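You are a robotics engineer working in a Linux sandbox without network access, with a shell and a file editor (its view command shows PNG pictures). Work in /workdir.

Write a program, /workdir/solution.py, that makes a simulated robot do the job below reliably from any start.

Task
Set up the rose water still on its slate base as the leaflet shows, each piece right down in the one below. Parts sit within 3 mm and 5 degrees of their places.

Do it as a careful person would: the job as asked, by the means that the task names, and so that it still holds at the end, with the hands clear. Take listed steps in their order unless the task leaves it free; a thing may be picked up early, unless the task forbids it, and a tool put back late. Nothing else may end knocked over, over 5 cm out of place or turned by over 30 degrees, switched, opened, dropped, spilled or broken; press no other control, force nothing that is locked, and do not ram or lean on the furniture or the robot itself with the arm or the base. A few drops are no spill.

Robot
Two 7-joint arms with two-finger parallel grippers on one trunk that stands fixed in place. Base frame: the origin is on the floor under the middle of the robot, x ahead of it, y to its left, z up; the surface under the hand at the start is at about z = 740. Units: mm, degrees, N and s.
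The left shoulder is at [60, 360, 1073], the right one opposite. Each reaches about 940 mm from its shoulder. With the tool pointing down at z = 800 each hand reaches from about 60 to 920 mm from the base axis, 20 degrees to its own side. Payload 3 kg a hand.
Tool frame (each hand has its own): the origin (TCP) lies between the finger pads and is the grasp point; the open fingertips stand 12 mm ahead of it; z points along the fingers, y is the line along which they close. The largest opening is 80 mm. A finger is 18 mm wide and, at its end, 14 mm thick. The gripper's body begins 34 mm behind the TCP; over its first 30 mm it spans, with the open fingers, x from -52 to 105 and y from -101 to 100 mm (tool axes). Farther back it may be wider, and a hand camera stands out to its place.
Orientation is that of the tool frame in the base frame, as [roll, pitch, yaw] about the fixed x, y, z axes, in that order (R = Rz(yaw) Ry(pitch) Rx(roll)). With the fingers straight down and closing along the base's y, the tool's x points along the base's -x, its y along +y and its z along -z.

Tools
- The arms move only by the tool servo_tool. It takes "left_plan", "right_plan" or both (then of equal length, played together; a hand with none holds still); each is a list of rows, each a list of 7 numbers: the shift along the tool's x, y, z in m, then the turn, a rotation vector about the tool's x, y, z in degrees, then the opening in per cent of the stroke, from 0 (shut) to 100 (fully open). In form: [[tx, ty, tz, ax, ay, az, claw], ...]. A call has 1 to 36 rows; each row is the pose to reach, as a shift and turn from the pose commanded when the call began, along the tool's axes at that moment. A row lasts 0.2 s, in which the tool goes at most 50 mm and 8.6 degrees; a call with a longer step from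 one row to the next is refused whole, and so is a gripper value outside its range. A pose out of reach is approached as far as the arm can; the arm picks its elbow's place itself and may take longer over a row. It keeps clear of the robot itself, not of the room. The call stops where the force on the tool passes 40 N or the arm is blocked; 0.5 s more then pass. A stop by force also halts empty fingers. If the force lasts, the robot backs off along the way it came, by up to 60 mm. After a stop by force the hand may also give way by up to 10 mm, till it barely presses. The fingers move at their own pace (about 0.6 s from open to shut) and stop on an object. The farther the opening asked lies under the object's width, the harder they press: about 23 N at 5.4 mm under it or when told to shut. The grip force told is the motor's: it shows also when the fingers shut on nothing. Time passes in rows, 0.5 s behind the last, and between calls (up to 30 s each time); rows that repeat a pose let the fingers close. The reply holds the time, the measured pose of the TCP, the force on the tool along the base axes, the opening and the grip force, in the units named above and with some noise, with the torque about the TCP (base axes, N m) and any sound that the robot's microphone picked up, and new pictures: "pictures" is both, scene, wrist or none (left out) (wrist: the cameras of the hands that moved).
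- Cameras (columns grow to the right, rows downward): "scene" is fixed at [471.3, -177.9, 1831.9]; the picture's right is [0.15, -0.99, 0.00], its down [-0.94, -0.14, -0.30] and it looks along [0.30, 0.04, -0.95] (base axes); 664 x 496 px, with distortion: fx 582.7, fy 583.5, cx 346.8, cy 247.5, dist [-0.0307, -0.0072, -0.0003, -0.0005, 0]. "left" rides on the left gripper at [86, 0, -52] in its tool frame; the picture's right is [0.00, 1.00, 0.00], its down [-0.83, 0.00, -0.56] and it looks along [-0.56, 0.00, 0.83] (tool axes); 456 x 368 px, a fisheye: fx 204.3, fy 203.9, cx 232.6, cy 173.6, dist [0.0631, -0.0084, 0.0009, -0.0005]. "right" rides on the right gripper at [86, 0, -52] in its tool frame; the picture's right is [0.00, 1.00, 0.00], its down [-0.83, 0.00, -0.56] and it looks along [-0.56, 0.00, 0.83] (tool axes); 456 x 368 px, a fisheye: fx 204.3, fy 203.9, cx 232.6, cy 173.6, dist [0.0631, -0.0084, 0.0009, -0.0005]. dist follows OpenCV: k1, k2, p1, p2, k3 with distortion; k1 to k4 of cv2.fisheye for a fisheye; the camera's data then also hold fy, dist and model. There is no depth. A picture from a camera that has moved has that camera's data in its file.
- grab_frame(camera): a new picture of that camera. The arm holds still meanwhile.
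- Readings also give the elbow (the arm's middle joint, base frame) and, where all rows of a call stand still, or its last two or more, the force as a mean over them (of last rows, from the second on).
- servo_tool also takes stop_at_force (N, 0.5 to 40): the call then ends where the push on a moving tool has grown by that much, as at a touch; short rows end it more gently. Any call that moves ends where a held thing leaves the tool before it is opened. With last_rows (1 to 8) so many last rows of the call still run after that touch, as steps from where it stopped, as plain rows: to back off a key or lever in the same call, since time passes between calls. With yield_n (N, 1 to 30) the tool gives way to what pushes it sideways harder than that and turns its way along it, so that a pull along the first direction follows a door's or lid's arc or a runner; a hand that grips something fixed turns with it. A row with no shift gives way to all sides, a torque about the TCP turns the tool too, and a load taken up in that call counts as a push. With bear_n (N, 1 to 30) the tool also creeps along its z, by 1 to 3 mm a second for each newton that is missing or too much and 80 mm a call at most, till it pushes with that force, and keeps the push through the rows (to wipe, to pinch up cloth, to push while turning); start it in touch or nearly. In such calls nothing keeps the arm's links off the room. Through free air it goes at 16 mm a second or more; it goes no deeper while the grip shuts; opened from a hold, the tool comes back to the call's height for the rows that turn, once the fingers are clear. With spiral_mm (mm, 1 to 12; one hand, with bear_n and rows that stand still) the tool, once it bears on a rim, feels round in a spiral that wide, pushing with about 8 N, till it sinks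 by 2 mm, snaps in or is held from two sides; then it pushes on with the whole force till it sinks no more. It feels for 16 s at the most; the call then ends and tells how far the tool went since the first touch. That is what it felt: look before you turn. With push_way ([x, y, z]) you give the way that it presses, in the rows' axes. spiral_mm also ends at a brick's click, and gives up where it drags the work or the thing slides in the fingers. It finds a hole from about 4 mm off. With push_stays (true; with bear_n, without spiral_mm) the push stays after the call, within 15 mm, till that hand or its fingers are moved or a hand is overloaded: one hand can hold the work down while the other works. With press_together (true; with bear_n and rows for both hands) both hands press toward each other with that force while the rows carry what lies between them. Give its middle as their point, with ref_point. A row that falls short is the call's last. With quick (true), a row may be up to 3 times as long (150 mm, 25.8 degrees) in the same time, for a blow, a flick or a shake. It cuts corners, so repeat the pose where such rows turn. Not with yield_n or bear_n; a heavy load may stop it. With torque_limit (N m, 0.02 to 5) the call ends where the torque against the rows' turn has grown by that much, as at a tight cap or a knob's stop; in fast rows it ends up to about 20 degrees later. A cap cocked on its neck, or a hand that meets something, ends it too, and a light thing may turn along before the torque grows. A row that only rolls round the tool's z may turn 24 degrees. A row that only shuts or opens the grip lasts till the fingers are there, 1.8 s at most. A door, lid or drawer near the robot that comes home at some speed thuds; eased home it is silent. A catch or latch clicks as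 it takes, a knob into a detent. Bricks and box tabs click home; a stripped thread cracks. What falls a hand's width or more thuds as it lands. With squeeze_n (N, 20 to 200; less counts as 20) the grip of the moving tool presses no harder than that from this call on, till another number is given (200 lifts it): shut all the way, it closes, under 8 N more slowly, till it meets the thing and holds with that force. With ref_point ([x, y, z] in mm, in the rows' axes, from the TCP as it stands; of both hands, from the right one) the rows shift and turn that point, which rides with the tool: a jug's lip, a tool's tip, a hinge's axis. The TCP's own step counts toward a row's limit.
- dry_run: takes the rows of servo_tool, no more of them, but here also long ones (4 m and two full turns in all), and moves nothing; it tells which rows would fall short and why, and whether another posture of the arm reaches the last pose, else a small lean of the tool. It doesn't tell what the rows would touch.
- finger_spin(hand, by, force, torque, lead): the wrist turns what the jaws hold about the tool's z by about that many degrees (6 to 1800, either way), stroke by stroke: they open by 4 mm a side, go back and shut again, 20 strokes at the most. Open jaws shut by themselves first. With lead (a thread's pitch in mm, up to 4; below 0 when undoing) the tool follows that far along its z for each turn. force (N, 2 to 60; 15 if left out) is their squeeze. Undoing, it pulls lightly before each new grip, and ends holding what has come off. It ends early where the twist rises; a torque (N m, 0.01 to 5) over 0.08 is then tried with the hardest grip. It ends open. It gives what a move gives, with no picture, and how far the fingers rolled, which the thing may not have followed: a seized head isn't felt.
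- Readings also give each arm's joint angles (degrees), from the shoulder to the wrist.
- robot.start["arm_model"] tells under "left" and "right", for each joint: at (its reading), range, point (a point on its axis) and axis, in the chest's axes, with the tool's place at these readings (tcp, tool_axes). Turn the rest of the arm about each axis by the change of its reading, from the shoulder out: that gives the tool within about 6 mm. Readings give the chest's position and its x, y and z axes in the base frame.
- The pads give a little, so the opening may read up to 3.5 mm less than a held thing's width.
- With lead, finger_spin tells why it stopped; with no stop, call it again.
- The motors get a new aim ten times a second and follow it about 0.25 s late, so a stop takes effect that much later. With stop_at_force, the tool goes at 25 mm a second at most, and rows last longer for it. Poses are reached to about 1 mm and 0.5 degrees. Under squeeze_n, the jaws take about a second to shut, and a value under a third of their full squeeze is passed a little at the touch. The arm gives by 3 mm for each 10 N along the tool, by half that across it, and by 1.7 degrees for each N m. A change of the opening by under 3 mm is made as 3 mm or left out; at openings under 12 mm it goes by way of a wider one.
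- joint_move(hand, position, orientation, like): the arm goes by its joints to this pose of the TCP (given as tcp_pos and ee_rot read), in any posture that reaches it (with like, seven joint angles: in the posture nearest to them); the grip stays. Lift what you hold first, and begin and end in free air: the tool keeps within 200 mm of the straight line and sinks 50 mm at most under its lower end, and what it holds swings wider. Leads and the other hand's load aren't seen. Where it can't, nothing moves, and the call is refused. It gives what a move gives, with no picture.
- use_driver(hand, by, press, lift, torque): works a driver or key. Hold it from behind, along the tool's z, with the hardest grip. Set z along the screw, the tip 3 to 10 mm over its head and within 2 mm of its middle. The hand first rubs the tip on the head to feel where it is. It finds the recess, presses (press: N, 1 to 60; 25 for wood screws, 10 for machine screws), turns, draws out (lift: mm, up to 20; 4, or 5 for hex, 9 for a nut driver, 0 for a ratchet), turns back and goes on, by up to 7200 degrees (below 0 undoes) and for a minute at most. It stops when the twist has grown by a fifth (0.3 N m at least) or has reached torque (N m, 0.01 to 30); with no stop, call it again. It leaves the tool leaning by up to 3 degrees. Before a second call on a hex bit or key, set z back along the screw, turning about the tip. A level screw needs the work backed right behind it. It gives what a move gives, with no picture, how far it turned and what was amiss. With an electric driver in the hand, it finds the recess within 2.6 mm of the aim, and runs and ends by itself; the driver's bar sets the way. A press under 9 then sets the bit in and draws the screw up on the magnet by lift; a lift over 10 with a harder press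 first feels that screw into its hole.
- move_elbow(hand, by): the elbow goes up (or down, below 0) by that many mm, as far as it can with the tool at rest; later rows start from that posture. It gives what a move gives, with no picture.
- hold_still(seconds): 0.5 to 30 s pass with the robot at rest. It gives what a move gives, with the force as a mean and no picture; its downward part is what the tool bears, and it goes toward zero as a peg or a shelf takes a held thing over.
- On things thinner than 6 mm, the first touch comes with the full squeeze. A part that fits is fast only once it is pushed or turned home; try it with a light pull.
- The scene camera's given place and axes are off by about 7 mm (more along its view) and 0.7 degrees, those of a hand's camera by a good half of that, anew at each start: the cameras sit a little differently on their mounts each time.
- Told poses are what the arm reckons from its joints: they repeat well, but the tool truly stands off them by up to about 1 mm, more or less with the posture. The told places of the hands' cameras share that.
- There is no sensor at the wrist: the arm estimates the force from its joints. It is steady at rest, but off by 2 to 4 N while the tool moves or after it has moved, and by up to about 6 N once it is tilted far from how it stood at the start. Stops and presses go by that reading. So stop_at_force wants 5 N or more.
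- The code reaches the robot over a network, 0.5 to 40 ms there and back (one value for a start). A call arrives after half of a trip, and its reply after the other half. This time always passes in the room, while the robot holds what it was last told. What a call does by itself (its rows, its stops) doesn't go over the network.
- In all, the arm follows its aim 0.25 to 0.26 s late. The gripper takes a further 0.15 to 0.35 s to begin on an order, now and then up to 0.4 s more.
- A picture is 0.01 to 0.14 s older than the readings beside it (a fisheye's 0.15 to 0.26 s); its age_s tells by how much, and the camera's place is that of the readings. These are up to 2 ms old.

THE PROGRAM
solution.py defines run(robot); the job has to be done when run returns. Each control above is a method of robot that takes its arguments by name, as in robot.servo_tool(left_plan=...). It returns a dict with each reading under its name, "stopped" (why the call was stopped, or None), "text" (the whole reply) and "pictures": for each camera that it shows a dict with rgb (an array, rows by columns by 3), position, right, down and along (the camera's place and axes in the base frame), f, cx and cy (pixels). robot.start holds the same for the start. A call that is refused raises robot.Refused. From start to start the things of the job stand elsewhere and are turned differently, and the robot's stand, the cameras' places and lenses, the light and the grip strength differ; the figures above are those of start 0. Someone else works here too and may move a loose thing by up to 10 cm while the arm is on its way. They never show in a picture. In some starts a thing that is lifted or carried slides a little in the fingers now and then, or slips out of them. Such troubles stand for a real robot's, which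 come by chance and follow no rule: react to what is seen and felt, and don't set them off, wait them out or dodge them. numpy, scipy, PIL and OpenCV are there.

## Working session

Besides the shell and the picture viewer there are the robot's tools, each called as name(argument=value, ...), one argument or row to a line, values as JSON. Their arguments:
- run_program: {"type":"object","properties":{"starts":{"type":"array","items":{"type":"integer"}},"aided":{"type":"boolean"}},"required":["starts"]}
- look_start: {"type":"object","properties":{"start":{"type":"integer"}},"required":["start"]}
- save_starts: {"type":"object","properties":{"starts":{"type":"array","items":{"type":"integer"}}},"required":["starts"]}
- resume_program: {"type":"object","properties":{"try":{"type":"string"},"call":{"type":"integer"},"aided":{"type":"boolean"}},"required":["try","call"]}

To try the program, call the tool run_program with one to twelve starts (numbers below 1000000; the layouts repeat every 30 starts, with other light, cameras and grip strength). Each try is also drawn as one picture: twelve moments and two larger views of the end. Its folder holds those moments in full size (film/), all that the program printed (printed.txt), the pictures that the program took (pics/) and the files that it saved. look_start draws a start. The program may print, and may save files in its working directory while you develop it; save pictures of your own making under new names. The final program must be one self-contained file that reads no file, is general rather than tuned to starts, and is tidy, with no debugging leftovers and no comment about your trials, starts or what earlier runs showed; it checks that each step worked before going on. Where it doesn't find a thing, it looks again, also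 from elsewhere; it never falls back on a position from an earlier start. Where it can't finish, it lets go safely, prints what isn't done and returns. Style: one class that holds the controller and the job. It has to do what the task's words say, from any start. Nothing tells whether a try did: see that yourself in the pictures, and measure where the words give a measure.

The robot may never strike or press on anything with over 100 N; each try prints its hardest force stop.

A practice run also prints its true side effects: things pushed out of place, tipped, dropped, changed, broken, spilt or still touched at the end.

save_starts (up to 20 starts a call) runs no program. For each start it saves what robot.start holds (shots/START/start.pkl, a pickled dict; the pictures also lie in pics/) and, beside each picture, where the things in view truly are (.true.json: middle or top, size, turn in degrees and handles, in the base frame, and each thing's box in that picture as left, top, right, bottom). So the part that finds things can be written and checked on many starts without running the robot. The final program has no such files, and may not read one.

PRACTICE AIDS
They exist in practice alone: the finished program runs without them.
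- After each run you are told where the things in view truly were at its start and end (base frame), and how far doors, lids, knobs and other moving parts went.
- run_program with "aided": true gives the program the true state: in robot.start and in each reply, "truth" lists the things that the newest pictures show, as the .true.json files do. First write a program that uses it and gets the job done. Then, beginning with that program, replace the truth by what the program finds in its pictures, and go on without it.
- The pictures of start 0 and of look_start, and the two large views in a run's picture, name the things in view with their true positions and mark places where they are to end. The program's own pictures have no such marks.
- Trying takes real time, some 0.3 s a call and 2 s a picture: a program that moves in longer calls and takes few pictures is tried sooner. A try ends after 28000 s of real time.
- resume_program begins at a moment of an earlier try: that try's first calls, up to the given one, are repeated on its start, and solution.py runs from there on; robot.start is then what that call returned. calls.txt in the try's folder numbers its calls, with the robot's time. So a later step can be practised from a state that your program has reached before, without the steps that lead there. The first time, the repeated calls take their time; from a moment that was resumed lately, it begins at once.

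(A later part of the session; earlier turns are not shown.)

```bash
cd /workdir; cat src/5job.py
```

```text
    # ---------------------------------------------------------------- taking stock

    def survey(self, height=1000):
        """Pictures of the whole table, by each hand from its own side."""
        views = []
        for hand, side in HANDS.items():
            self.use(hand)
            self.opening[hand] = 80.0
            for x, y in SURVEY:
                if self.travel(hand, (np.array([x, side * y, height], float), tool_axes(0))):
                    views.append(self.look(hand))
        return views

    def inspect(self, place, hand=None):
        """Close pictures of a place from three sides, by a given hand or by the nearer one."""
        hand, views = hand or ('left' if place[1] > 0 else 'right'), []
        self.use(hand)
        self.opening[hand] = 80.0
        way = (place - self.shoulder[hand]) * (1, 1, 0)
        p = self.shoulder[hand] + unit(way) * min(np.linalg.norm(way), 770)
        for yaw in (-75, 0, 75):
            if self.travel(hand, self.facing(hand, (*p[:2], TABLE + 160), yaw * HANDS[hand])):
                views.append(self.look(hand))
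        return views

    def calibrate(self, hand, views):
        """Measures how the hand's camera sits, from three sides of the slate. Returns the new views."""
        slate = self.things['slate']
        near = self.inspect(slate.p, hand)
        views = near + self.best_views([v for v in views if v.hand == hand], slate, 2)
        self.fit(views, [slate], [], TURNED, (12, 12, 8, 8, 5), mount=self.mount[hand])
        self.things = self.with_slate(slate.p, slate.R)
        self.fit(views, [self.things[n] for n in ('slate', *RINGS)], [], TURNED, (4, 3, 3, 2, 2),
                 mount=self.mount[hand])
        if self.things['slate'].match < .55:
            raise Setback('the slate was not where it had been seen')
        return near

    def find(self, views, layer, name, stances=None, least=GOOD_MATCH):
        """Enters the thing's best place among the known things, if it is a good one."""
        self.things.pop(name, None)
        for thing in self.search(views, layer, name, list(self.things.values()), stances):
            if thing.match > least:
                self.things[name] = thing
        return self.things.get(name)

    def find_fixtures(self, views):
        """Finds the slate and the leaflets, and with the slate's help calibrates the cameras."""
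        layer = self.colour_layers(views)
        self.things, self.table_end = {}, self.find_table_end(layer)
        if not self.find(views, layer, 'slate', least=.15):
            raise Setback('the slate was not found')
        for k, leaflet in enumerate(self.search(views, layer, 'leaflet', [], keep=4)):
            if k == 0 or (leaflet.match > .5 and abs(leaflet.p[1] - self.things['leaflet'].p[1]) > 450):
                self.things.setdefault('leaflet' if k == 0 else 'other leaflet', leaflet)
        views = views + [view for hand in ('right', 'left') for view in self.calibrate(hand, views)]
        for leaflet in (t for t in self.things.values() if t.name == 'leaflet'):
            self.settle(self.best_views(views, leaflet), leaflet, [], 9)
        return views

    def still_there(self, views, name, least=SURE_MATCH):
        """Tells whether a known thing shows where it stood."""
        if name not in self.things:
            return False
        trial = self.copy(self.things[name])
        self.settle(self.best_views(views, trial), trial, [t for t in self.things.values() if t.name != name], 4)
        self.note('there', trial, self.things[name])
        return trial.match * self.trust(trial, views) > least

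    def check_still(self, views, layer):
        """Follows the slate if it was moved, and strikes off the seated parts that are gone."""
        before = self.things['slate']
        if not self.still_there(views, 'slate'):
            stances = [(TABLE, turn('z', a) @ before.R) for a in range(-80, 81, 5)]
            for slate in self.search(views, layer, 'slate', [], stances):
                if slate.match > GOOD_MATCH:
                    swing = slate.R @ before.R.T
                    for thing in [self.things[name] for name in (*RINGS, *self.seated)]:
                        thing.p, thing.R = slate.p + swing @ (thing.p - before.p), swing @ thing.R
                    self.things['slate'] = slate
        for stack in STACKS:
            for name in (name for name in reversed(stack) if name in self.seated):
                if (self.still_there(views, name, least_match(name))
                        or self.still_there(self.inspect(self.things[name].p), name, least_match(name))):
                    break
                self.seated.remove(name)
                self.last_places[name] = self.centre(self.things[name])

    def find_at_seat(self, views, name):
        """Looks for a part that stands in its seat, or askew on it."""
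        if name not in self.phantoms() or not all(seat in RINGS or seat in self.seated for seat in seats_of(name)):
            return False
        target, others = self.seat_pose(name, self.things), [t for t in self.things.values() if t.name != name]
        views = self.best_views(views, target, 4)
        if name == 'pipe':
            part = self.pipe_pose(views, target, others)
        else:
            trials = [self.thing(name, target.p + share * PARTS[name].depth * UP) for share in (0, .5, 1)]
            part = self.best_pose(views, trials, others, 4)
        part.match *= self.trust(part, views)
        self.note('atseat', part, target)
        if part.match > SURE_MATCH:
            self.things[name] = target if self.agree(part, target, 3, 3) else part
            self.things[name].match = part.match
        return part.match > SURE_MATCH

    def find_block(self, views, layer):
        cooler = self.things.get('coil cooler')
        if not cooler or abs(cooler.p[2] - TABLE - COOLER_IN_BLOCK) > 1:
            return self.find(views, layer, 'cooler block')
        trials = [self.thing('cooler block', (*cooler.p[:2], TABLE), turn('z', a)) for a in range(0, 90, 10)]
        for trial in trials:
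            self.fit(self.best_views(views, trial), [trial], [cooler], (1, 1, 0, 0, 0, 10))
        self.things['cooler block'] = max(trials, key=lambda t: t.match)
        return self.things['cooler block']

    def find_loose_things(self, views, layer):
        """Looks for all that is neither seated nor still where it stood. Returns the names of these."""
        lost = {name: self.things.get(name) for name in FINDING_ORDER
                if name not in self.seated and (name in self.last_places or not self.still_there(views, name))}
        self.things = {name: thing for name, thing in self.things.items() if name not in lost}
        for name, before in lost.items():
            if name == 'cooler block':
                found = self.find_block(views, layer)
            elif self.find_at_seat(views, name) or name == 'pipe' and name in self.last_places:
                continue
            else:
                found = self.find(views, layer, name, least={'rose': .2, 'pipe': SURE_MATCH}.get(name, GOOD_MATCH))
            if found and name == 'pipe':
                self.things['pipe rest'] = self.thing('pipe rest', found.p - PIPE_IN_REST * UP, found.R)
            if before and not found and name not in PARTS:
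                self.things[name] = before
            if found:
                self.note('found', found)
        return list(lost)

    def find_fallen(self, views, layer, name):
        """Looks closely for a part that does not clearly stand upright, in all ways that it can lie."""
        standing = self.things.pop(name, None)
        if standing and standing.match > SURE_MATCH + .05:
            self.things[name] = standing
            return
        others, looked, found = list(self.things.values()), [], []
        guesses = self.search_fallen(views, layer, name, others) + ([standing] if standing else [])
        places = [self.centre(t) for t in sorted(guesses, key=lambda t: -t.match) if t.match > FAINT_MATCH]
        places.insert(1, self.last_places.get(name))
        for place in places:
            if place is not None and all(np.linalg.norm((place - other)[:2]) > 60 for other in looked):
                looked.append(place)
                near = self.inspect(place) or views
                found += self.search_fallen(near, self.colour_layers(near), name, others, place)
                for trial in found[-3:]: self.note('close', trial)
                if any(t.match > SURE_MATCH + .05 for t in found):
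                    break
        best = max(found, key=lambda t: t.match, default=None)
        if best and best.match > max(GOOD_MATCH, least_match(name)):
            self.things[name] = best
            self.note('fallen', best)

    def take_stock(self, attempt):
        """Looks over the table and finds everything on it."""
        for hand in HANDS if attempt else ():
            self.park(hand)
        views = self.survey(1000 - 45 * (attempt % 3))
        if not self.calibrated:
            views = self.find_fixtures(views)
            self.calibrated = True
        layer = self.colour_layers(views)
        self.check_still(views, layer)
        for name in self.find_loose_things(views, layer):
            if attempt and name in PARTS:
                self.find_fallen(views, layer, name)
        missing = [name for name in PARTS if name not in self.things]
        if missing:
            raise Setback('not found: ' + ', '.join(missing))

    # ---------------------------------------------------------------- handling

    def agree(self, thing, other, distance, tilt):
        """Tells whether two poses of a thing lie within so many mm and degrees."""
        return (np.linalg.norm(self.centre(thing) - self.centre(other)) < distance
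                and thing.R[:, 2] @ other.R[:, 2] > np.cos(np.radians(tilt)))

    def reach_for(self, plan):
        """Brings the open fingers round the part, after a look from above. Returns that view."""
        hand, part, tool, planned = plan.hand, plan.part, plan.take, self.copy(plan.part)
        self.use(hand)
        self.opening[hand] = plan.width + FINGER_PLAY
        self.go(hand, tool)
        view = self.look(hand)
        self.settle([view], part, self.scenery(), 8)
        self.note('hover', part, planned)
        if part.match < GOOD_MATCH:
            part.p, part.R = planned.p, planned.R
            self.misses.append(planned)
            raise Moved(f'the {part.name} is not where it was')
        p, R = carried(tool, planned, part)
        above = np.r_[p[:2], self.pose(hand)[0][2]]
        rows = self.spaced([self.pose(hand), (above, R)], 8) + self.spaced([(above, R), (p, R)], 4)
        if not self.servo(hand, rows, stop_at_force=8) and np.linalg.norm(self.pose(hand)[0] - p) > 2:
            if not self.shift(hand, p - self.pose(hand)[0], 1.5, stop_at_force=8):
                self.shift(hand, 60 * UP, 10)
                raise Setback(f'the hand met something on its way down to the {part.name}')
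        if part.name == 'pipe' and has_fallen(part) and not self.shift(hand, -5 * UP, 1, stop_at_force=5):
            self.shift(hand, UP, 1)
        return view

    def take(self, plan):
        """Grips the part with the tool pose planned for it, and measures how it sits in the fingers.

        The fingers centre a standing part, so its picture also tells how far the camera sits to one side.
        """
        hand, part = plan.hand, plan.part
        point = (plan.take[0] - part.p) @ part.R
        views = [self.reach_for(plan), self.look(hand)]
        trial = self.copy(part)
        self.settle(views[1:], trial, [t for t in self.scenery() if t is not part], 6)
        self.note('low', trial, part)
        if trial.match < FAINT_MATCH:
            self.shift(hand, 60 * UP, 10)
            raise Moved(f'the {part.name} was gone when the fingers came down')
        planned = self.copy(part)
        mount = self.mount[hand] if is_upright(part) else None
        if is_upright(part):
            self.fit(views, [part], self.scenery(), STANDING, (6, 5, 4, 3, 2, 2), mount=mount, mount_slack=MOUNT_PLACE)
        self.set_jaws(hand, 0, squeeze_n=GRIPS[part.name].squeeze)
        if abs(self.gap(hand) - plan.width + 1) > 4:
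            self.set_jaws(hand, plan.width + FINGER_PLAY + 6)
            self.shift(hand, 60 * UP, 10)
            raise Setback(f'the fingers did not close on the {part.name}')
        p, R = self.pose(hand)
        part.p = part.p + R[:, 1] * ((p - part.p - part.R @ point) @ R[:, 1])
        self.fit([self.look(hand)], [part], self.scenery(), GRIPPED, (6, 5, 4, 3, 2, 2), frame=(p, R),
                 mount=mount, mount_slack=MOUNT_SIDE)
        self.note('grip', part, planned)
        self.hold(hand, part)
        self.origin = self.copy(part), self.pose(hand)
        self.last_places.pop(part.name, None)

    def hand_over(self, plan, via):
        """Holds the pipe out by its leg, and lets the other hand take it by its slope."""
        giver, taker, pipe, receipt = plan.hand, plan.onward.hand, plan.part, plan.onward
        self.go(giver, plan.put, via)
        self.opening[taker] = 40.0
        p, R = carried(receipt.take, receipt.part, pipe)
        self.go(taker, (p - 100 * R[:, 2], R))
        for back in (35, 0):
            self.measure_load([self.look(giver), self.look(taker)], widely=True)
            p, R = carried(receipt.take, receipt.part, pipe)
            self.servo(taker, self.spaced([self.pose(taker), (p - back * R[:, 2], R)], 4), stop_at_force=8)
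        self.set_jaws(taker, 0, squeeze_n=GRIPS['pipe'].squeeze)
        caught = abs(self.gap(taker) - receipt.width + 1) < 4
        if caught:
            self.hold(taker, pipe)
            spot = (self.free_spots(pipe, self.scenery()) or [self.centre(self.origin[0])])[0]
            place = self.laid('pipe', spot, self.seat_pose('pipe', self.things).R)
            self.origin = place, self.tool_for(place, 0)
        idle = giver if caught else taker
        self.set_jaws(idle, 60)
        self.shift(idle, -80 * self.pose(idle)[1][:, 2], 10)
        self.measure_load([self.look(hand) for hand in (OTHER_HAND[idle], idle)], widely=True)
        self.park(idle)
        if not caught:
            raise Setback('the second hand missed the pipe')

    def let_go(self, hand):
        width, self.held = self.gap(hand), None
        self.set_jaws(hand, width + FINGER_PLAY + 1)
        self.shift(hand, 50 * UP, 10)

    def measure_load(self, views, widely=False):
        """Measures how the part sits in the fingers now; it may have slid down or tipped in them.

        Widely, it also allows for a pipe that has rolled in them.
        """
        hand, part = self.held.hand, self.held.part
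        (p, R), (taken, (p0, R0)) = self.pose(hand), self.origin
        gripped = self.thing(part.name, p + R @ R0.T @ (taken.p - p0), R @ R0.T @ taken.R)
        least, best = least_match(part.name), None
        guesses = [self.copy(part)] + ([self.trace_held_pipe(views)] if widely else [])
        for tilt in (0, 7, -7, 15, -15, 25, -25):
            swing = spin(tilt * R[:, 1])
            trials = [self.thing(part.name, p + swing @ (gripped.p - p) - drop * UP, swing @ gripped.R)
                      for drop in range(0, 25, 3)]
            for trial in trials if part.name == 'pipe' else ():
                self.slide(views[-1:], trial, [], 12, 1.5, trial.R.T[:1])
            for trial in trials + guesses * (tilt == 0):
                self.fit(views, [trial], [], IN_HAND, (5, 3, 2, 2), frame=(p, R))
                change = min(np.linalg.norm(self.centre(trial) - self.centre(t)) + angle_between(trial.R, t.R)
                             for t in (gripped, part))
                trial.cost = (.001 if widely else .004) * change - trial.match
                best = cheapest([best, trial])
            if -best.cost > least + .12:
                break
        self.note('load', best, part)
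        if -best.cost > least - .02:
            part.p, part.R = best.p, best.R
            self.hold(hand, part)

    def measure_seat(self, name, views):
        """Measures the piece, or for the pipe the two pieces, that the part goes into."""
        for seat in (self.things[n] for n in seats_of(name)):
            trial = self.copy(seat)
            self.settle(views, trial, [t for t in self.things.values() if t is not seat], 4)
            self.note('seat', trial, seat)
            if trial.match < least_match(seat.name):
                raise Moved(f'the {seat.name} is not where it was')
            seat.p = trial.p

    def post_watcher(self, hand, thing):
        """Sets the hand where its camera sees the thing's flat side."""
        middle, way = self.centre(thing), self.centre(thing) - self.shoulder[hand]
        yaws = [np.degrees(np.arctan2(way[1], way[0])) - HANDS[hand] * a for a in (0, 20, 40)]
        for yaw in sorted(yaws, key=lambda a: max(.6, abs(turn('z', a)[:, 0] @ thing.R[:, 0]))):
            self.opening[hand] = 80.0
            if self.travel(hand, (middle - 290 * turn('z', yaw)[:, 0] + 50 * UP, tool_axes(yaw, 24))):
                return
        raise Setback(f'the {hand} hand found no place to watch from')

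    def watch(self, hand):
        """A picture by the watching hand, lined up with the parts of the still as they were measured."""
        view, still = self.look(hand), [self.things[name] for name in PARTS if name in self.seated]
        view.mount = view.mount.copy()
        self.fit([view], still[2:], still, FIXED, (4, 3, 2, 2), mount=view.mount)
        self.note('watch %s' % (view.mount - self.mount[hand]).round(1))
        return view

    def tool_for(self, target, lift):
        """The tool pose that holds the load in line with the target, so far above it."""
        part, (p, R) = self.held.part, self.pose(self.held.hand)
        if part.shape.round:
            swing = np.degrees(np.cross(part.R[:, 2], target.R[:, 2]))
        else:
            swing = Rotation.from_matrix(target.R @ part.R.T).as_rotvec(degrees=True)
        swing = spin(swing * (np.linalg.norm(swing) > .5))
        return target.p + lift * UP + swing @ (p - part.p), swing @ R

    def bring(self, target, lift):
        hand = self.held.hand
        goal = self.tool_for(target, lift)
        over = np.r_[goal[0][:2], max(goal[0][2], self.pose(hand)[0][2])], goal[1]
        self.servo(hand, self.spaced([self.pose(hand), over], 8) + self.spaced([over, goal], 4), stop_at_force=8)

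    def press_down(self, target, force=6):
        """Lowers the load till it bears on something. Returns how far it then stands above the target."""
        part = self.held.part
        self.shift(self.held.hand, target.p - 6 * UP - part.p, 1, stop_at_force=force)
        return part.p[2] - target.p[2]

    def centring(self, target):
        """A shift within a joint's play toward the stack's axis, so that the joints' offsets do not add up."""
        for ring, stack in zip(RINGS, STACKS):
            if target.name in stack:
                drift = (self.things[ring].p - target.p) * (1, 1, 0)
                return unit(drift) * min(.5 * np.linalg.norm(drift), .6) * (target.name != 'pipe')

    def insert(self, plan, via):
        """Carries the held part to its seat and sets it right down in it."""
        hand, part, tool = plan.hand, plan.part, plan.put
        name, depth, side_views = part.name, PARTS[part.name].depth, []
        across = 62 * tool[1][:, 1] * (1, 1, 0)
        for side in sorted((across, -across), key=lambda way: way @ (tool[0] - (via or plan.take)[0])):
            if self.travel(hand, (tool[0] + side + (depth + 30) * UP, tool[1]), via):
                side_views.append(self.look(hand))
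                via = None
        self.go(hand, (tool[0] + (depth + 24) * UP, tool[1]))
        if name == 'pipe':
            self.post_watcher(OTHER_HAND[hand], part)
        for count, nudge in enumerate(NUDGES):
            views = [self.look(hand)]
            if name == 'pipe':
                self.measure_seat(name, side_views + views)
                self.measure_load(views + [self.watch(OTHER_HAND[hand])], widely=count > 1)
            else:
                self.measure_load(views)
                self.measure_seat(name, side_views + views)
            target = self.seat_pose(name, self.things)
            target.p += turn('z', bearing(-tool[1][:, 0])) @ (*nudge, 0) if count else self.centring(target)
            self.bring(target, depth + 5)
            short = self.press_down(target)
            self.note('press', part, target)
            if 1.5 < short and abs(short - depth) > 2:
                short = self.press_down(target, 10)
                self.note('press2', part, target)
            if name == 'pipe' and short < 3.5:
                self.measure_load([self.look(hand), self.watch(OTHER_HAND[hand])])
                short = np.linalg.norm(part.p - target.p) if self.agree(part, target, 3.5, 3) else depth / 2
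            if short < -4:
                raise Setback(f'the {name} met no seat')
            if short < min(3.5, depth / 2):
                self.pressed_home.append(name)
                return
            self.shift(hand, max(8, depth + 14 - short) * UP, 4)
        raise Setback(f'the {name} did not go into its seat')

    def sits_right(self, part, hand):
        """Tells whether a part that was let go stands upright where it was pressed home."""
        views, others = [self.look(hand)], [t for t in self.scenery() if t is not part]
        target, trial = self.seat_pose(part.name, self.things), self.copy(part)
        if part.name == 'pipe':
            views.append(self.watch(OTHER_HAND[hand]))
            trial = self.pipe_pose(views, part, others)
        else:
            self.fit(views, [trial], others, LOOSE, (6, 4, 3, 2, 2))
        self.note('placed', trial, target)
        ray = unit(self.centre(target) - views[-1].p)
        trial.p -= ray * np.clip((self.centre(trial) - self.centre(target)) @ ray, -4, 4)
        part.p, part.R = np.r_[part.p[:2], target.p[2]], target.R
        doubt = 1 + .5 * (self.pressed_home.count(part.name) - 1)
        return trial.match > least_match(part.name) and self.agree(trial, target, 3.5 * doubt, 4.5 * doubt)

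    @contextmanager
    def trying(self, hand, tool):
        """Makes later plans shun a hold with which the enclosed steps fail."""
        try:
            yield
        except Moved:
            raise
        except Setback:
            self.failed_holds[hand].append(tool)
            raise

    def transfer(self, plan):
        """Takes a part and puts it in its seat or, if the plan has a target, on the table there."""
        hand, part, via = plan.hand, plan.part, self.plan_via(plan)
        swing = plan.put[1] @ plan.take[1].T
        released = self.thing(part.name, plan.put[0] + swing @ (part.p - plan.take[0]), swing @ part.R)
        self.note('plan', part, plan)
        with self.trying(hand, plan.take):
            self.take(plan)
            self.seated.discard(part.name)
            self.shift(hand, 16 * UP, 4)
        if plan.onward:
            with self.trying(hand, plan.put):
                self.hand_over(plan, via)
            plan, hand, via = plan.onward, plan.onward.hand, None
            plan.part = part
        with self.trying(hand, plan.put):
            if plan.target:
                self.go(hand, (plan.put[0] + 24 * UP, plan.put[1]), via)
                self.set_down(released)
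                part.p, part.R = plan.target.p, plan.target.R
                return
            self.insert(plan, via)
        self.let_go(hand)
        if not self.sits_right(part, hand):
            del self.things[part.name]
            self.last_places[part.name] = self.centre(part)
            raise Setback(f'the {part.name} does not sit right')
        self.seated.add(part.name)

    def set_down(self, place):
        """Lets the held part down at a place close below it."""
        hand, part = self.held.hand, self.held.part
        if part.shape.round:
            self.measure_load([self.look(hand)])
        self.bring(place, 16)
        if self.press_down(place) > 3:
            self.press_down(place, 10)
        self.let_go(hand)
        part.p[2], part.R = place.p[2], place.R
        self.last_places[part.name] = self.centre(part)

    def shift_slate(self, plan):
        """Draws the slate a little nearer by its large ring."""
        hand = plan.hand
        self.take(plan)
        self.held, start = None, self.pose(hand)
        goal = start[0] + plan.put[0] - plan.take[0], plan.put[1]
        self.servo(hand, self.spaced([start, goal], 3), stop_at_force=25)
        self.let_go(hand)
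        view, trials = self.look(hand), []
        ring = plan.target.p + plan.target.R @ RINGS['large ring']
        for angle in range(-24, 25, 3):
            R = turn('z', angle) @ self.things['slate'].R
            trials.append(self.thing('slate', ring - R @ RINGS['large ring'], R))
            self.settle([view], trials[-1], [], 8)
        slate = max(trials, key=lambda t: t.match)
        self.note('shift', slate, plan.target)
        self.things = self.with_slate(slate.p, slate.R)

    # ---------------------------------------------------------------- the job

    def remaining(self):
        return [name for name in PARTS if name not in self.seated]

    def make_ready(self, name):
        """Moves things till the part can go straight to its seat. Returns the plan for that."""
        for _ in range(9):
            plan = self.plan_next(name)
            if not plan:
                break
            if not plan.target:
                return plan
            self.transfer(plan)
        self.misses.append(self.things[name])
        raise Setback(f'no way was found to move the {name}')

    def build(self):
        if not self.seated and not self.slate_shifted:
            plan = self.plan_slate_shift()
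            if plan:
                self.slate_shifted = True
                self.shift_slate(plan)
        for name in self.remaining()[1:]:
            plan = self.plan_part(name)
            if plan and plan.target:
                self.transfer(plan)
        for _ in range(2 * len(PARTS)):
            if not self.remaining():
                return
            name = self.remaining()[0]
            plan = self.make_ready(name)
            if name == self.remaining()[0]:
                self.transfer(plan)
        raise Setback('the parts keep getting in each other\'s way')

    def free_hands(self):
        """Puts a held part back where it came from, and opens fingers that have lost theirs."""
        if self.held:
            place, (p, R) = self.origin
            if self.held.part.name == 'pipe':
                self.use(self.held.hand)
            self.go(self.held.hand, (p + 40 * UP, R))
            self.set_down(place)
        for hand in HANDS:
            if self.opening[hand] == 0:
                self.shift(hand, 30 * UP, 10)
                self.opening[hand] = 80.0

    def run(self):
        for attempt in range(14):
            try:
                self.free_hands()
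                self.take_stock(attempt)
                self.build()
                break
            except (Setback, self.robot.Refused) as setback:
                print(f'Setback: {setback}.')
                self.note(str(setback))
        try:
            self.free_hands()
            for hand in HANDS:
                self.park(hand)
        except (Setback, self.robot.Refused) as setback:
            print(f'Setback: {setback}.')
        print('remaining', self.remaining())

    def note(self, *a):
        pass
```

```bash
cd /workdir; cat src/0head.py src/1init.py src/4move.py src/9run.py
```

```text
"""Sets up the rose water still on its slate base.

Things are found by colour in several hand-camera pictures and then measured by
fitting their outlines. Lengths are in mm, angles in degrees, in the base frame.
"""
from contextlib import contextmanager
from itertools import product
from types import SimpleNamespace as Record

import cv2
import numpy as np
from scipy import ndimage
from scipy.optimize import differential_evolution
from scipy.spatial.transform import Rotation, Slerp

TABLE, TABLE_FRONT = 740.0, 532.0
UP = np.array([0.0, 0.0, 1.0])
HANDS = {'left': 1, 'right': -1}
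OTHER_HAND = {'left': 'right', 'right': 'left'}

# Shapes in their own frame, with the origin under the middle of the foot.
#   rims: visible circles (r, z); walls: outlines (r, z) that show as silhouettes;
#   solid: opaque sections (r, z); boxes: (x0, x1, y0, y1, z0, z1); tube: centre line (x, z);
#   rings: (colour, weight, r, z) and marks: (colour, weight, xs, ys, z) are colour probes.
SHAPES = {
    'tea light': dict(
        rims=[(19, 0), (19, 16)], walls=[[(19, 0), (19, 16)]],
        solid=[[(0, 0), (19, 0), (19, 16), (0, 16)]],
        rings=[('white', 1, 12, 16), ('white', -1, 30, 16)]),
    'stove sleeve': dict(
        rims=[(29, 0), (29, 45), (26, 45), (26, 0)], walls=[[(29, 0), (29, 45)]],
        solid=[[(26, 0), (29, 0), (29, 45), (26, 45)]],
        rings=[('dark', .5, 25, 40), ('dark', .5, 25, 16), ('dark', -1, 44, 24)]),
    'boiler': dict(
        rims=[(24.6, 0), (29.5, 92), (26.3, 92), (29.5, 72)],
        walls=[[(29.5, 72), (29.5, 92)], [(24.6, 0), (24.6, 6)],
               [(33, 8), (40, 17), (44.3, 28), (45.4, 39), (44, 50), (39.4, 61), (31, 71)]],
        solid=[[(0, 0), (24.6, 0), (24.6, 6), (30, 6), (33, 8), (40, 17), (44.3, 28), (45.4, 39),
                (44, 50), (39.4, 61), (29.5, 72), (29.5, 92), (26.3, 92), (26.3, 10), (0, 10)]],
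        rings=[('copper', .6, 39, 40), ('copper', .4, 25, 88), ('copper', -1, 62, 40)]),
    'petal column': dict(
        rims=[(25.5, 0), (29.5, 10), (29.5, 17.5), (29.5, 42.5), (29.5, 56), (26.3, 56), (26.3, 42.5)],
        walls=[[(25.5, 0), (25.5, 10)], [(29.5, 10), (29.5, 17.5)], [(29.5, 42.5), (29.5, 56)]],
        solid=[[(0, 0), (25.5, 0), (25.5, 10), (29.5, 10), (29.5, 17.5), (23, 17.5), (23, 36), (0, 36)],
               [(26.3, 42.5), (29.5, 42.5), (29.5, 56), (26.3, 56)]],
        rings=[('red', .6, 12, 32), ('copper', .3, 27, 48), ('copper', .3, 24, 16), ('copper', -1, 46, 32)]),
    'onion head': dict(
        rims=[(25.5, 0), (29.5, 10), (29.5, 22), (8.3, 60), (5.8, 60), (8.3, 46)],
        walls=[[(25.5, 0), (25.5, 10)], [(29.5, 10), (29.5, 22)], [(8.3, 46), (8.3, 60)],
               [(29.3, 22), (28.2, 27), (25.2, 32), (19.4, 37.6), (13.6, 42), (8.5, 46)]],
        solid=[[(0, 0), (25.5, 0), (25.5, 10), (29.5, 10), (29.5, 22), (28.2, 27), (25.2, 32),
                (19.4, 37.6), (8.3, 46), (8.3, 60), (5.8, 60), (5.8, 46), (0, 46)]],
        rings=[('copper', .9, 22, 16), ('brass', .3, 4, 56), ('red', -.5, 12, 32), ('copper', -1, 42, 16)]),
    'bottle': dict(
        rims=[(27.2, 15), (27.2, 47.5), (13.4, 85)],
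        walls=[[(27, 0), (27, 52), (24, 60), (13, 68)], [(12.3, 68), (12.3, 82)]],
        solid=[[(26, 15), (27.2, 15), (27.2, 47.5), (26, 47.5)]],
        rings=[('grey', .6, 18, 16), ('grey', .4, 20, 40), ('dark', -.5, 20, 32), ('grey', -1, 44, 24)]),
    'coil cooler': dict(
        rims=[(8.5, 0), (27, 14), (27, 22.5), (27, 84), (27, 91.4), (8.3, 105), (5.8, 105), (8.3, 91.4)],
        walls=[[(8.5, 0), (8.5, 14)], [(27, 14), (27, 22.5)], [(27, 84), (27, 91.4)],
               [(8.3, 91.4), (8.3, 105)]],
        solid=[[(0, 0), (8.5, 0), (8.5, 14), (27, 14), (27, 22.5), (0, 22.5)],
               [(0, 84), (27, 84), (27, 91.4), (8.3, 91.4), (8.3, 105), (5.8, 105), (5.8, 91.4), (0, 91.4)]],
        rings=[('copper', .7, 20, 88), ('copper', .3, 18, 24), ('brass', .3, 4, 104), ('copper', -1, 40, 88)]),
    'pipe': dict(
        tube=[(-60.3, 54), (-60.3, 85), (-58.3, 91.6), (-53.3, 94.7), (-46.3, 94.3), (53.7, 48.3),
              (58.8, 43), (60.3, 36), (60.3, 3)],
        marks=[('copper', 1, (-50,), (0,), 95), ('copper', 1, (-25,), (0,), 84), ('copper', 1, (0,), (0,), 72),
               ('copper', 1, (25,), (0,), 61), ('copper', 1, (50,), (0,), 49), ('copper', 1, (61,), (0,), 28),
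               ('copper', -2, (-40,), (-14, 14), 92), ('copper', -2, (0,), (-14, 14), 72),
               ('copper', -2, (50,), (-14, 14), 49)]),
    'pipe rest': dict(
        boxes=[(-78, 78, -25, 25, 0, 8), (-78, -44, -17, 17, 8, 75), (44, 78, -17, 17, 8, 24)]),
    'slate': dict(
        boxes=[(-124.6, 124.6, -64.6, 64.6, 2, 16)],
        marks=[('slate', 1, (-115, -95, -15, 15, 115), (-55, -40, 40, 55), 16),
               ('slate', -.5, (-110, -40, 40, 110), (-80, 80), 16), ('slate', -.5, (-140, 140), (-50, 0, 50), 16),
               ('brass', .2, (-77, -33), (0,), 20), ('brass', .2, (-55,), (-22, 22), 20),
               ('brass', .2, (35, 95), (0,), 24), ('brass', .2, (65,), (-30, 30), 24)]),
    'small ring': dict(
        rims=[(25.2, 5), (20.2, 4.7)], solid=[[(20.2, 0), (25.2, 0), (25.2, 4.7), (20.2, 4.7)]]),
    'large ring': dict(
        rims=[(31.8, 11.8), (27.7, 11.1)], solid=[[(27.7, 0), (31.8, 0), (31.8, 11.1), (27.7, 11.1)]]),
    'cooler block': dict(
        boxes=[(-37.5, 37.5, -37.5, 37.5, 0, 26)], rims=[(10, 26)],
        rings=[('shade', 1, 4, 24), ('shade', -1, 20, 24), ('grey', -1, 20, 24), ('copper', -1, 20, 24)]),
    'leaflet': dict(
        sheet=(420, 135, 265),
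        marks=[('white', 1, range(-200, 201, 50), (4,), 8), ('white', .5, (-200, 200), (24,), 48),
               ('white', -1, range(-200, 201, 50), (-14,), 0), ('white', -.5, (-226, 226), (12,), 24)]),
    'glass dome': dict(
        walls=[[(48, 0), (48, 105), (42, 128), (26, 143), (10, 148), (10, 165)]], rims=[(48, 0)],
        rings=[('brass', 1, 4, 160), ('brass', -1, 24, 160)]),
    'rose': dict(
        walls=[[(42, 0), (42, 30), (25, 32), (25, 92)]],
        rings=[('red', 1, 8, 72), ('red', -1, 36, 72), ('copper', -1, 36, 48)]),
}
TUBE_RADIUS = 3.8
PIPE_IN_REST, COOLER_IN_BLOCK = 12.0, 10.0

# The leaflet's order. For each part: the piece that it goes into, the height of its foot over that
# piece's foot, and how deep it goes in.
PARTS = {name: Record(seat=seat, rise=rise, depth=depth) for name, seat, rise, depth in [
    ('tea light', 'small ring', 0, 5), ('stove sleeve', 'small ring', 0, 5), ('boiler', 'stove sleeve', 37, 8),
    ('petal column', 'boiler', 82, 10), ('onion head', 'petal column', 46, 10), ('bottle', 'large ring', 0, 12),
    ('coil cooler', 'bottle', 68.7, 14), ('pipe', 'coil cooler', 91.5, 13.5)]}
STACKS = (tuple(PARTS)[:5], tuple(PARTS)[5:])

# Heights and widths at which a thing is gripped, the surest first; further ones for a thing that has fallen or is
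# hemmed in; the hardest squeeze for it in N.
GRIPS = {name: Record(usual=usual, further=further, squeeze=squeeze) for name, usual, further, squeeze in [
    ('tea light', [(18.5, 38)], [(8, 38)], 20),
    ('stove sleeve', [(23, 58), (32, 58)], [(42, 58), (13, 58)], 30),
    ('boiler', [(85.5, 59)], [(91, 59)], 35),
    ('petal column', [(33, 59), (50, 59)], [(16, 59)], 30),
    ('onion head', [(59, 17)], [(17, 59)], 30),
    ('bottle', [(54, 54)], [(34, 54), (78, 26)], 30),
    ('coil cooler', [(75, 54), (87, 54)], [(52, 54), (102, 17), (22, 54)], 30),
    ('pipe', [], [], 45),
    ('large ring', [(14.5, 63)], [], 45)]}
# For each part: the tilt from which it settles upright when let go, those in which it lies on the table, and those
# in which it may come to rest against other things.
TILTS = {name: Record(settling=settling, lying=lying, resting=lying + propped) for name, settling, lying, propped in [
    ('tea light', 35, (90,), (15,)),
    ('stove sleeve', 26, (90,), (15,)),
    ('boiler', 10, (105,), (20, 35, 50, 65, 80, 92)),
    ('petal column', 20, (90,), (15, 75, 105)),
    ('onion head', 37, (122,), (15, 68, 90, 108)),
    ('bottle', 14, (90,), (15, 75, 105)),
    ('coil cooler', 0, (90,), (37, 75, 105)),
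    ('pipe', 0, (90, -90), ())]}
RINGS = {'small ring': (-55.3, 0, 16), 'large ring': (65.2, 0, 16)}

# Places on the pipe for the fingers, each with the way that the tube runs there.
PIPE_SLOPE, LONG_LEG, SHORT_LEG = (np.array(place) for place in [
    [(-2, 0, 69), (.908, 0, -.418)], [(60.3, 0, 20), (0, 0, -1)], [(-60.3, 0, 68), (0, 0, -1)]])
HANDOVER = np.array([620.0, 0.0, 1030.0])

FINGER_PLAY, EMPTY_HEIGHT, CARRY_CLEARANCE = 14.0, 130.0, 22.0
RELAY_COST = 4.0
USUAL_LEAN, STEEPEST, MOST_SIDEWAYS, MOST_ROLL = 45.0, 63.0, 44.0, 21.0
SURVEY = [(640, 380), (770, 320), (750, 70), (640, 150)]
PARK = {'left': (430, 510, 1090), 'right': (450, -370, 1090)}
FAINT_MATCH, GOOD_MATCH, SURE_MATCH = .25, .38, .47
FINDING_ORDER = ('boiler', 'coil cooler', 'onion head', 'rose', 'petal column', 'pipe', 'stove sleeve', 'tea light',
                 'bottle', 'glass dome', 'cooler block')

# Offsets along and across the camera's view at which a part that does not go in is tried.
NUDGES = [(0, 0), (0, 0), (-1.4, 0), (1.4, 0), (0, 1.2), (0, -1.2), (-2.8, 0), (2.8, 0),
          (-1.8, 1.6), (-1.8, -1.6), (1.8, 1.6), (1.8, -1.6)]

# The hand behind the fingers, as boxes in the tool frame.
HAND_BOXES = [(-22, 22, -102, 102, -55, -34), (-32, 32, -102, 102, -105, -55), (-53, -30, -17, 17, -80, -34),
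              (72, 106, -15, 15, -78, -40), (30, 72, -6, 6, -90, -56), (-46, 46, -88, 46, -150, -100),
              (-45, 45, -45, 45, -250, -150)]
UPPER_ARM, FOREARM, WRIST_OFFSET, HAND_LENGTH = 326.6, 392.8, 88.0, 207.0

# Grid of the obstacles' height map: first cell, spacing, cells along x and y.
MAP_ORIGIN, MAP_STEP, MAP_SIZE = np.array([450.0, -850.0]), 2.0, (380, 850)

# Grid of the colour search: first cell, spacing, cells along x and y.
GRID_ORIGIN, GRID_STEP, GRID_SIZE = np.array([500.0, -680.0]), 4.0, (160, 350)

# Standard deviations of a fit: shifts along, then turns about the three axes.
STANDING = (20, 20, 0, 0, 0, 0)
TURNED = (20, 20, 0, 0, 0, 10)
FIXED = (0, 0, 0, 0, 0, 0)
LOOSE = (20, 20, 10, 5, 5, 2)
LYING = (20, 20, 2, 3, 3, 10)
FREE = (20, 20, 20, 20, 20, 20)
MOUNT = (5, 5, 5, .5, .5, .5)
MOUNT_PLACE = (3, 3, 3, 0, 0, 0)
MOUNT_SIDE = (3, 0, 0, 0, 0, 0)
GRIPPED = (.2, .5, .2, .3, .1, .5)
IN_HAND = (2, .5, 3, .5, 1.5, .5)


def turn(axis, angle):
    return Rotation.from_euler(axis, angle, degrees=True).as_matrix()


def spin(vector):
    return Rotation.from_rotvec(vector, degrees=True).as_matrix()


def tool_axes(yaw, lean=0.0):
    """Fingers down and leaning toward the yaw; the camera is on the side away from it."""
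    return turn('z', yaw) @ turn('y', -lean) @ np.diag([-1.0, 1.0, -1.0])


def angle_between(a, b):
    return np.degrees(Rotation.from_matrix(a.T @ b).magnitude())


def unit(v):
    return v / (np.linalg.norm(v, axis=-1, keepdims=True) + 1e-9)


def ramp(x, low, high):
    return np.clip((x - low) / (high - low), 0, 1)


def circle(r, z, count):
    a = np.linspace(0, 2 * np.pi, count, endpoint=False)
    return np.c_[r * np.cos(a), r * np.sin(a), np.full(count, z)]


def along(line, step):
    """Evenly spread points and their directions on a polyline."""
    points, ways = [], []
    for a, b in zip(np.array(line[:-1], float), np.array(line[1:], float)):
        count = max(1, int(round(np.linalg.norm(b - a) / step)))
        points.append(a + (b - a) * ((np.arange(count) + .5) / count)[:, None])
        ways.append(np.tile(unit(b - a), (count, 1)))
    return np.vstack(points), np.vstack(ways)


def box_skin(box, step):
    axes = [np.linspace(a, b, int(np.ceil((b - a) / step)) + 1) for a, b in zip(box[::2], box[1::2])]
    points = np.stack(np.meshgrid(*axes), -1).reshape(-1, 3)
    return points[(np.isclose(points, box[::2]) | np.isclose(points, box[1::2])).any(1)]


def seats_of(name):
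    return ('onion head', 'coil cooler') if name == 'pipe' else (PARTS[name].seat,)


def least_match(name):
    """The share of a part's edges that must show; those of the black sleeve are faint on the slate."""
    return {'stove sleeve': FAINT_MATCH, 'pipe': SURE_MATCH}.get(name, GOOD_MATCH)


def tilt_of(R):
    """The angle between a frame's z and the vertical."""
    return np.degrees(np.arccos(np.clip(R[..., 2, 2], -1, 1)))


def bearing(way):
    return np.degrees(np.arctan2(way[..., 1], way[..., 0]))


def is_upright(thing):
    return thing.shape.round and tilt_of(thing.R) < 1


def has_fallen(thing):
    return tilt_of(thing.R) > 20


def carried(tool, before, after):
    """The tool pose that stands to a thing after a move as the given one did before it."""
    swing = after.R @ before.R.T
    return after.p + swing @ (tool[0] - before.p), swing @ tool[1]


def cheapest(plans):
    return min(filter(None, plans), key=lambda plan: plan.cost, default=None)


def sample(image, uv, mode=cv2.INTER_LINEAR):
    uv = np.ascontiguousarray(uv, np.float32)
    return cv2.remap(image, uv, None, mode, borderMode=cv2.BORDER_REPLICATE)


class Setback(Exception):
    """A step did not go as planned; the table has to be looked at again."""


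class Moved(Setback):
    """A thing has left its place or the fingers."""


class StillBuilder:
    def __init__(self, robot):
        self.robot, self.reading = robot, robot.start
        self.shapes = {name: self.build_shape(**spec) for name, spec in SHAPES.items()}
        self.part_grasps = {name: self.pipe_grasps() if name == 'pipe' else self.round_grasps(name) for name in GRIPS}
        self.hand_skin = np.vstack([box_skin(box, 11 if box[5] > -60 else 18) for box in HAND_BOXES])
        self.ball_skin = np.vstack([circle(58 * np.sin(a), -58 * np.cos(a), int(20 * np.sin(a)) + 1)
                                    for a in np.linspace(0, np.pi / 2, 6)])
        chest = np.array(self.reading['chest position'])
        self.shoulder = {hand: chest + self.reading['arm_model'][hand]['point'][0] for hand in HANDS}
        self.mount = {hand: np.zeros(6) for hand in HANDS}
        self.opening = {hand: 80.0 for hand in HANDS}
        self.table_end = -575.0
        self.calibrated = self.slate_shifted = False
        self.things, self.seated, self.pressed_home, self.misses = {}, set(), [], []
        self.held = self.origin = None
        self.last_places, self.failed_holds = {}, {hand: [] for hand in HANDS}

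    # ---------------------------------------------------------------- moving

    def pose(self, hand):
        return np.array(self.reading[hand + '_tcp_pos'], float), turn('xyz', self.reading[hand + '_ee_rot'])

    def gap(self, hand):
        return self.reading[hand + '_finger_gap']

    def scenery(self):
        return [t for t in self.things.values() if not (self.held and t is self.held.part)]

    def phantoms(self):
        """Parts that went astray at their seats, and so may still be there, as they would stand in them."""
        places = {name: self.seat_pose(name, self.built_up_to(name, self.things)) for name in self.last_places}
        return {name: place for name, place in places.items()
                if np.linalg.norm((place.p - self.last_places[name])[:2]) < 60}

    def hold(self, hand, part):
        """Ties the part to the tool as both stand now."""
        p, R = self.pose(hand)
        self.held = Record(hand=hand, part=part, p=(part.p - p) @ R, R=R.T @ part.R, gap=self.gap(hand))

    def servo(self, hand, poses, **options):
        """Plays one row for each pose. Returns whether they all ran."""
        while poses:
            p0, R0 = self.pose(hand)
            turns = [Rotation.from_matrix(R0.T @ R).as_rotvec(degrees=True) for _, R in poses[:35]]
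            count = next((k for k, t in enumerate(turns) if np.linalg.norm(t) > 150), len(turns))
            rows = [[*map(float, (p - p0) @ R0 / 1000), *map(float, t), self.opening[hand] / .8]
                    for (p, _), t in zip(poses[:count], turns)]
            self.reading = self.robot.servo_tool(**{hand + '_plan': rows + rows[-1:]}, **options)
            stopped, held, poses = self.reading['stopped'], self.held, poses[count:]
            if held and held.hand == hand:
                p, R = self.pose(hand)
                held.part.p, held.part.R = p + R @ held.p, R @ held.R
                if 'left the tool' in str(stopped) or self.gap(hand) < held.gap - max(4, .3 * held.gap):
                    self.held, self.last_places[held.part.name] = None, self.centre(held.part)
                    raise Moved(f'the {held.part.name} slipped out of the fingers')
            if stopped:
                return False
        return True

    @staticmethod
    def spaced(poses, step):
        """Rows along the poses, at most a step apart."""
        p, R = (np.array(v) for v in zip(*poses))
        turns = Rotation.from_matrix(R)
        effort = np.maximum(np.linalg.norm(np.diff(p, axis=0), axis=1) / step,
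                            np.degrees((turns[:-1].inv() * turns[1:]).magnitude()) / min(7, step / 2))
        marks = np.r_[0, np.cumsum(effort + 1e-6)]
        stops = np.linspace(0, marks[-1], int(marks[-1]) + 2)[1:]
        return list(zip(np.c_[tuple(np.interp(stops, marks, axis) for axis in p.T)],
                        Slerp(marks, turns)(stops).as_matrix()))

    def shift(self, hand, by, step, **options):
        """Moves the tool in a straight line without turning it. Returns whether it got there."""
        p, R = self.pose(hand)
        return self.servo(hand, self.spaced([(p, R), (p + by, R)], step), **options)

    def travel(self, hand, goal, via=None):
        """Goes to the goal, or to the lowest clear place above it. Returns False if there is no way."""
        start, carrying = self.pose(hand), self.held and self.held.hand == hand
        load = self.load_points(self.held.part, start) if carrying else None
        gap = self.gap(hand) if carrying else max(self.gap(hand), self.opening[hand])
        heights = self.headroom(self.scenery() + list(self.phantoms().values()))
        poses = self.route(hand, start, goal, heights, gap, load, via)
        if poses is None:
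            return False
        step = 20 if carrying else 40
        rows = self.spaced([start, poses[0]], step)
        rows = rows + rows[-1:] if poses[0][0][2] > start[0][2] + 2 else []
        rows += self.spaced(poses if rows else [start] + poses[1:], step)
        count = 15 if not carrying and abs(self.reading[hand + '_joint angles'][2]) > 25 else len(rows)
        for first in range(0, len(rows), count):
            clear = self.servo(hand, rows[first:first + count])
            arrived = np.linalg.norm(self.pose(hand)[0] - rows[:first + count][-1][0]) < 6
            if not carrying and (arrived if clear else 'blocked' in self.reading['stopped']):
                self.straighten(hand)
            if not clear:
                raise Setback(f'the {hand} arm met something on its way')
        return arrived

    def straighten(self, hand):
        """Brings the elbow back over the arm's line where it has wandered; the tool stays in place."""
        joints, (p, R) = self.reading[hand + '_joint angles'], self.pose(hand)
        if abs(joints[2]) > 15 + self.posture(hand, p, R).sideways:
            way = p - HAND_LENGTH * R[:, 2] - self.shoulder[hand]
            like = [np.degrees(np.arctan2(way[1], way[0])), joints[1], 0, joints[3], 0, *joints[5:]]
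            try:
                self.reading = self.robot.joint_move(hand=hand, position=p.tolist(), like=list(map(float, like)),
                                                     orientation=self.reading[hand + '_ee_rot'])
            except self.robot.Refused:
                self.reading = self.robot.move_elbow(hand=hand, by=60)

    def go(self, hand, goal, via=None):
        if not self.travel(hand, goal, via):
            raise Setback(f'the {hand} hand found no way')

    def set_jaws(self, hand, opening, **options):
        self.opening[hand] = min(opening, 80.0)
        self.servo(hand, [self.pose(hand)], **options)

    def facing(self, hand, p, yaw=0.0):
        """An upright tool pose at p, with the yaw counted from the arm's direction."""
        way = np.array(p) - self.shoulder[hand]
        return np.array(p, float), tool_axes(np.degrees(np.arctan2(way[1], way[0])) + yaw)

    def park(self, hand):
        goal = self.facing(hand, PARK[hand])
        p, R = self.pose(hand)
        if np.linalg.norm(p - goal[0]) > 10 and not self.travel(hand, goal):
            p, R = self.pose(hand)
            top = p + UP * max(0, 1050 - p[2]) + (self.shoulder[hand] - p) * (.1, .1, 0)
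            upright = tool_axes(self.posture(hand, p, R).yaw)
            self.servo(hand, self.spaced([(p, R), (top, R), (top, upright)], 10), stop_at_force=15)
            self.go(hand, goal)

    def use(self, hand):
        """Clears the other arm out of the way."""
        self.park(OTHER_HAND[hand])

    def look(self, hand):
        picture = self.robot.grab_frame(camera=hand)['pictures'][hand]
        return self.make_view(hand, picture, self.pose(hand), self.gap(hand))

def run(robot):
    StillBuilder(robot).run()
```

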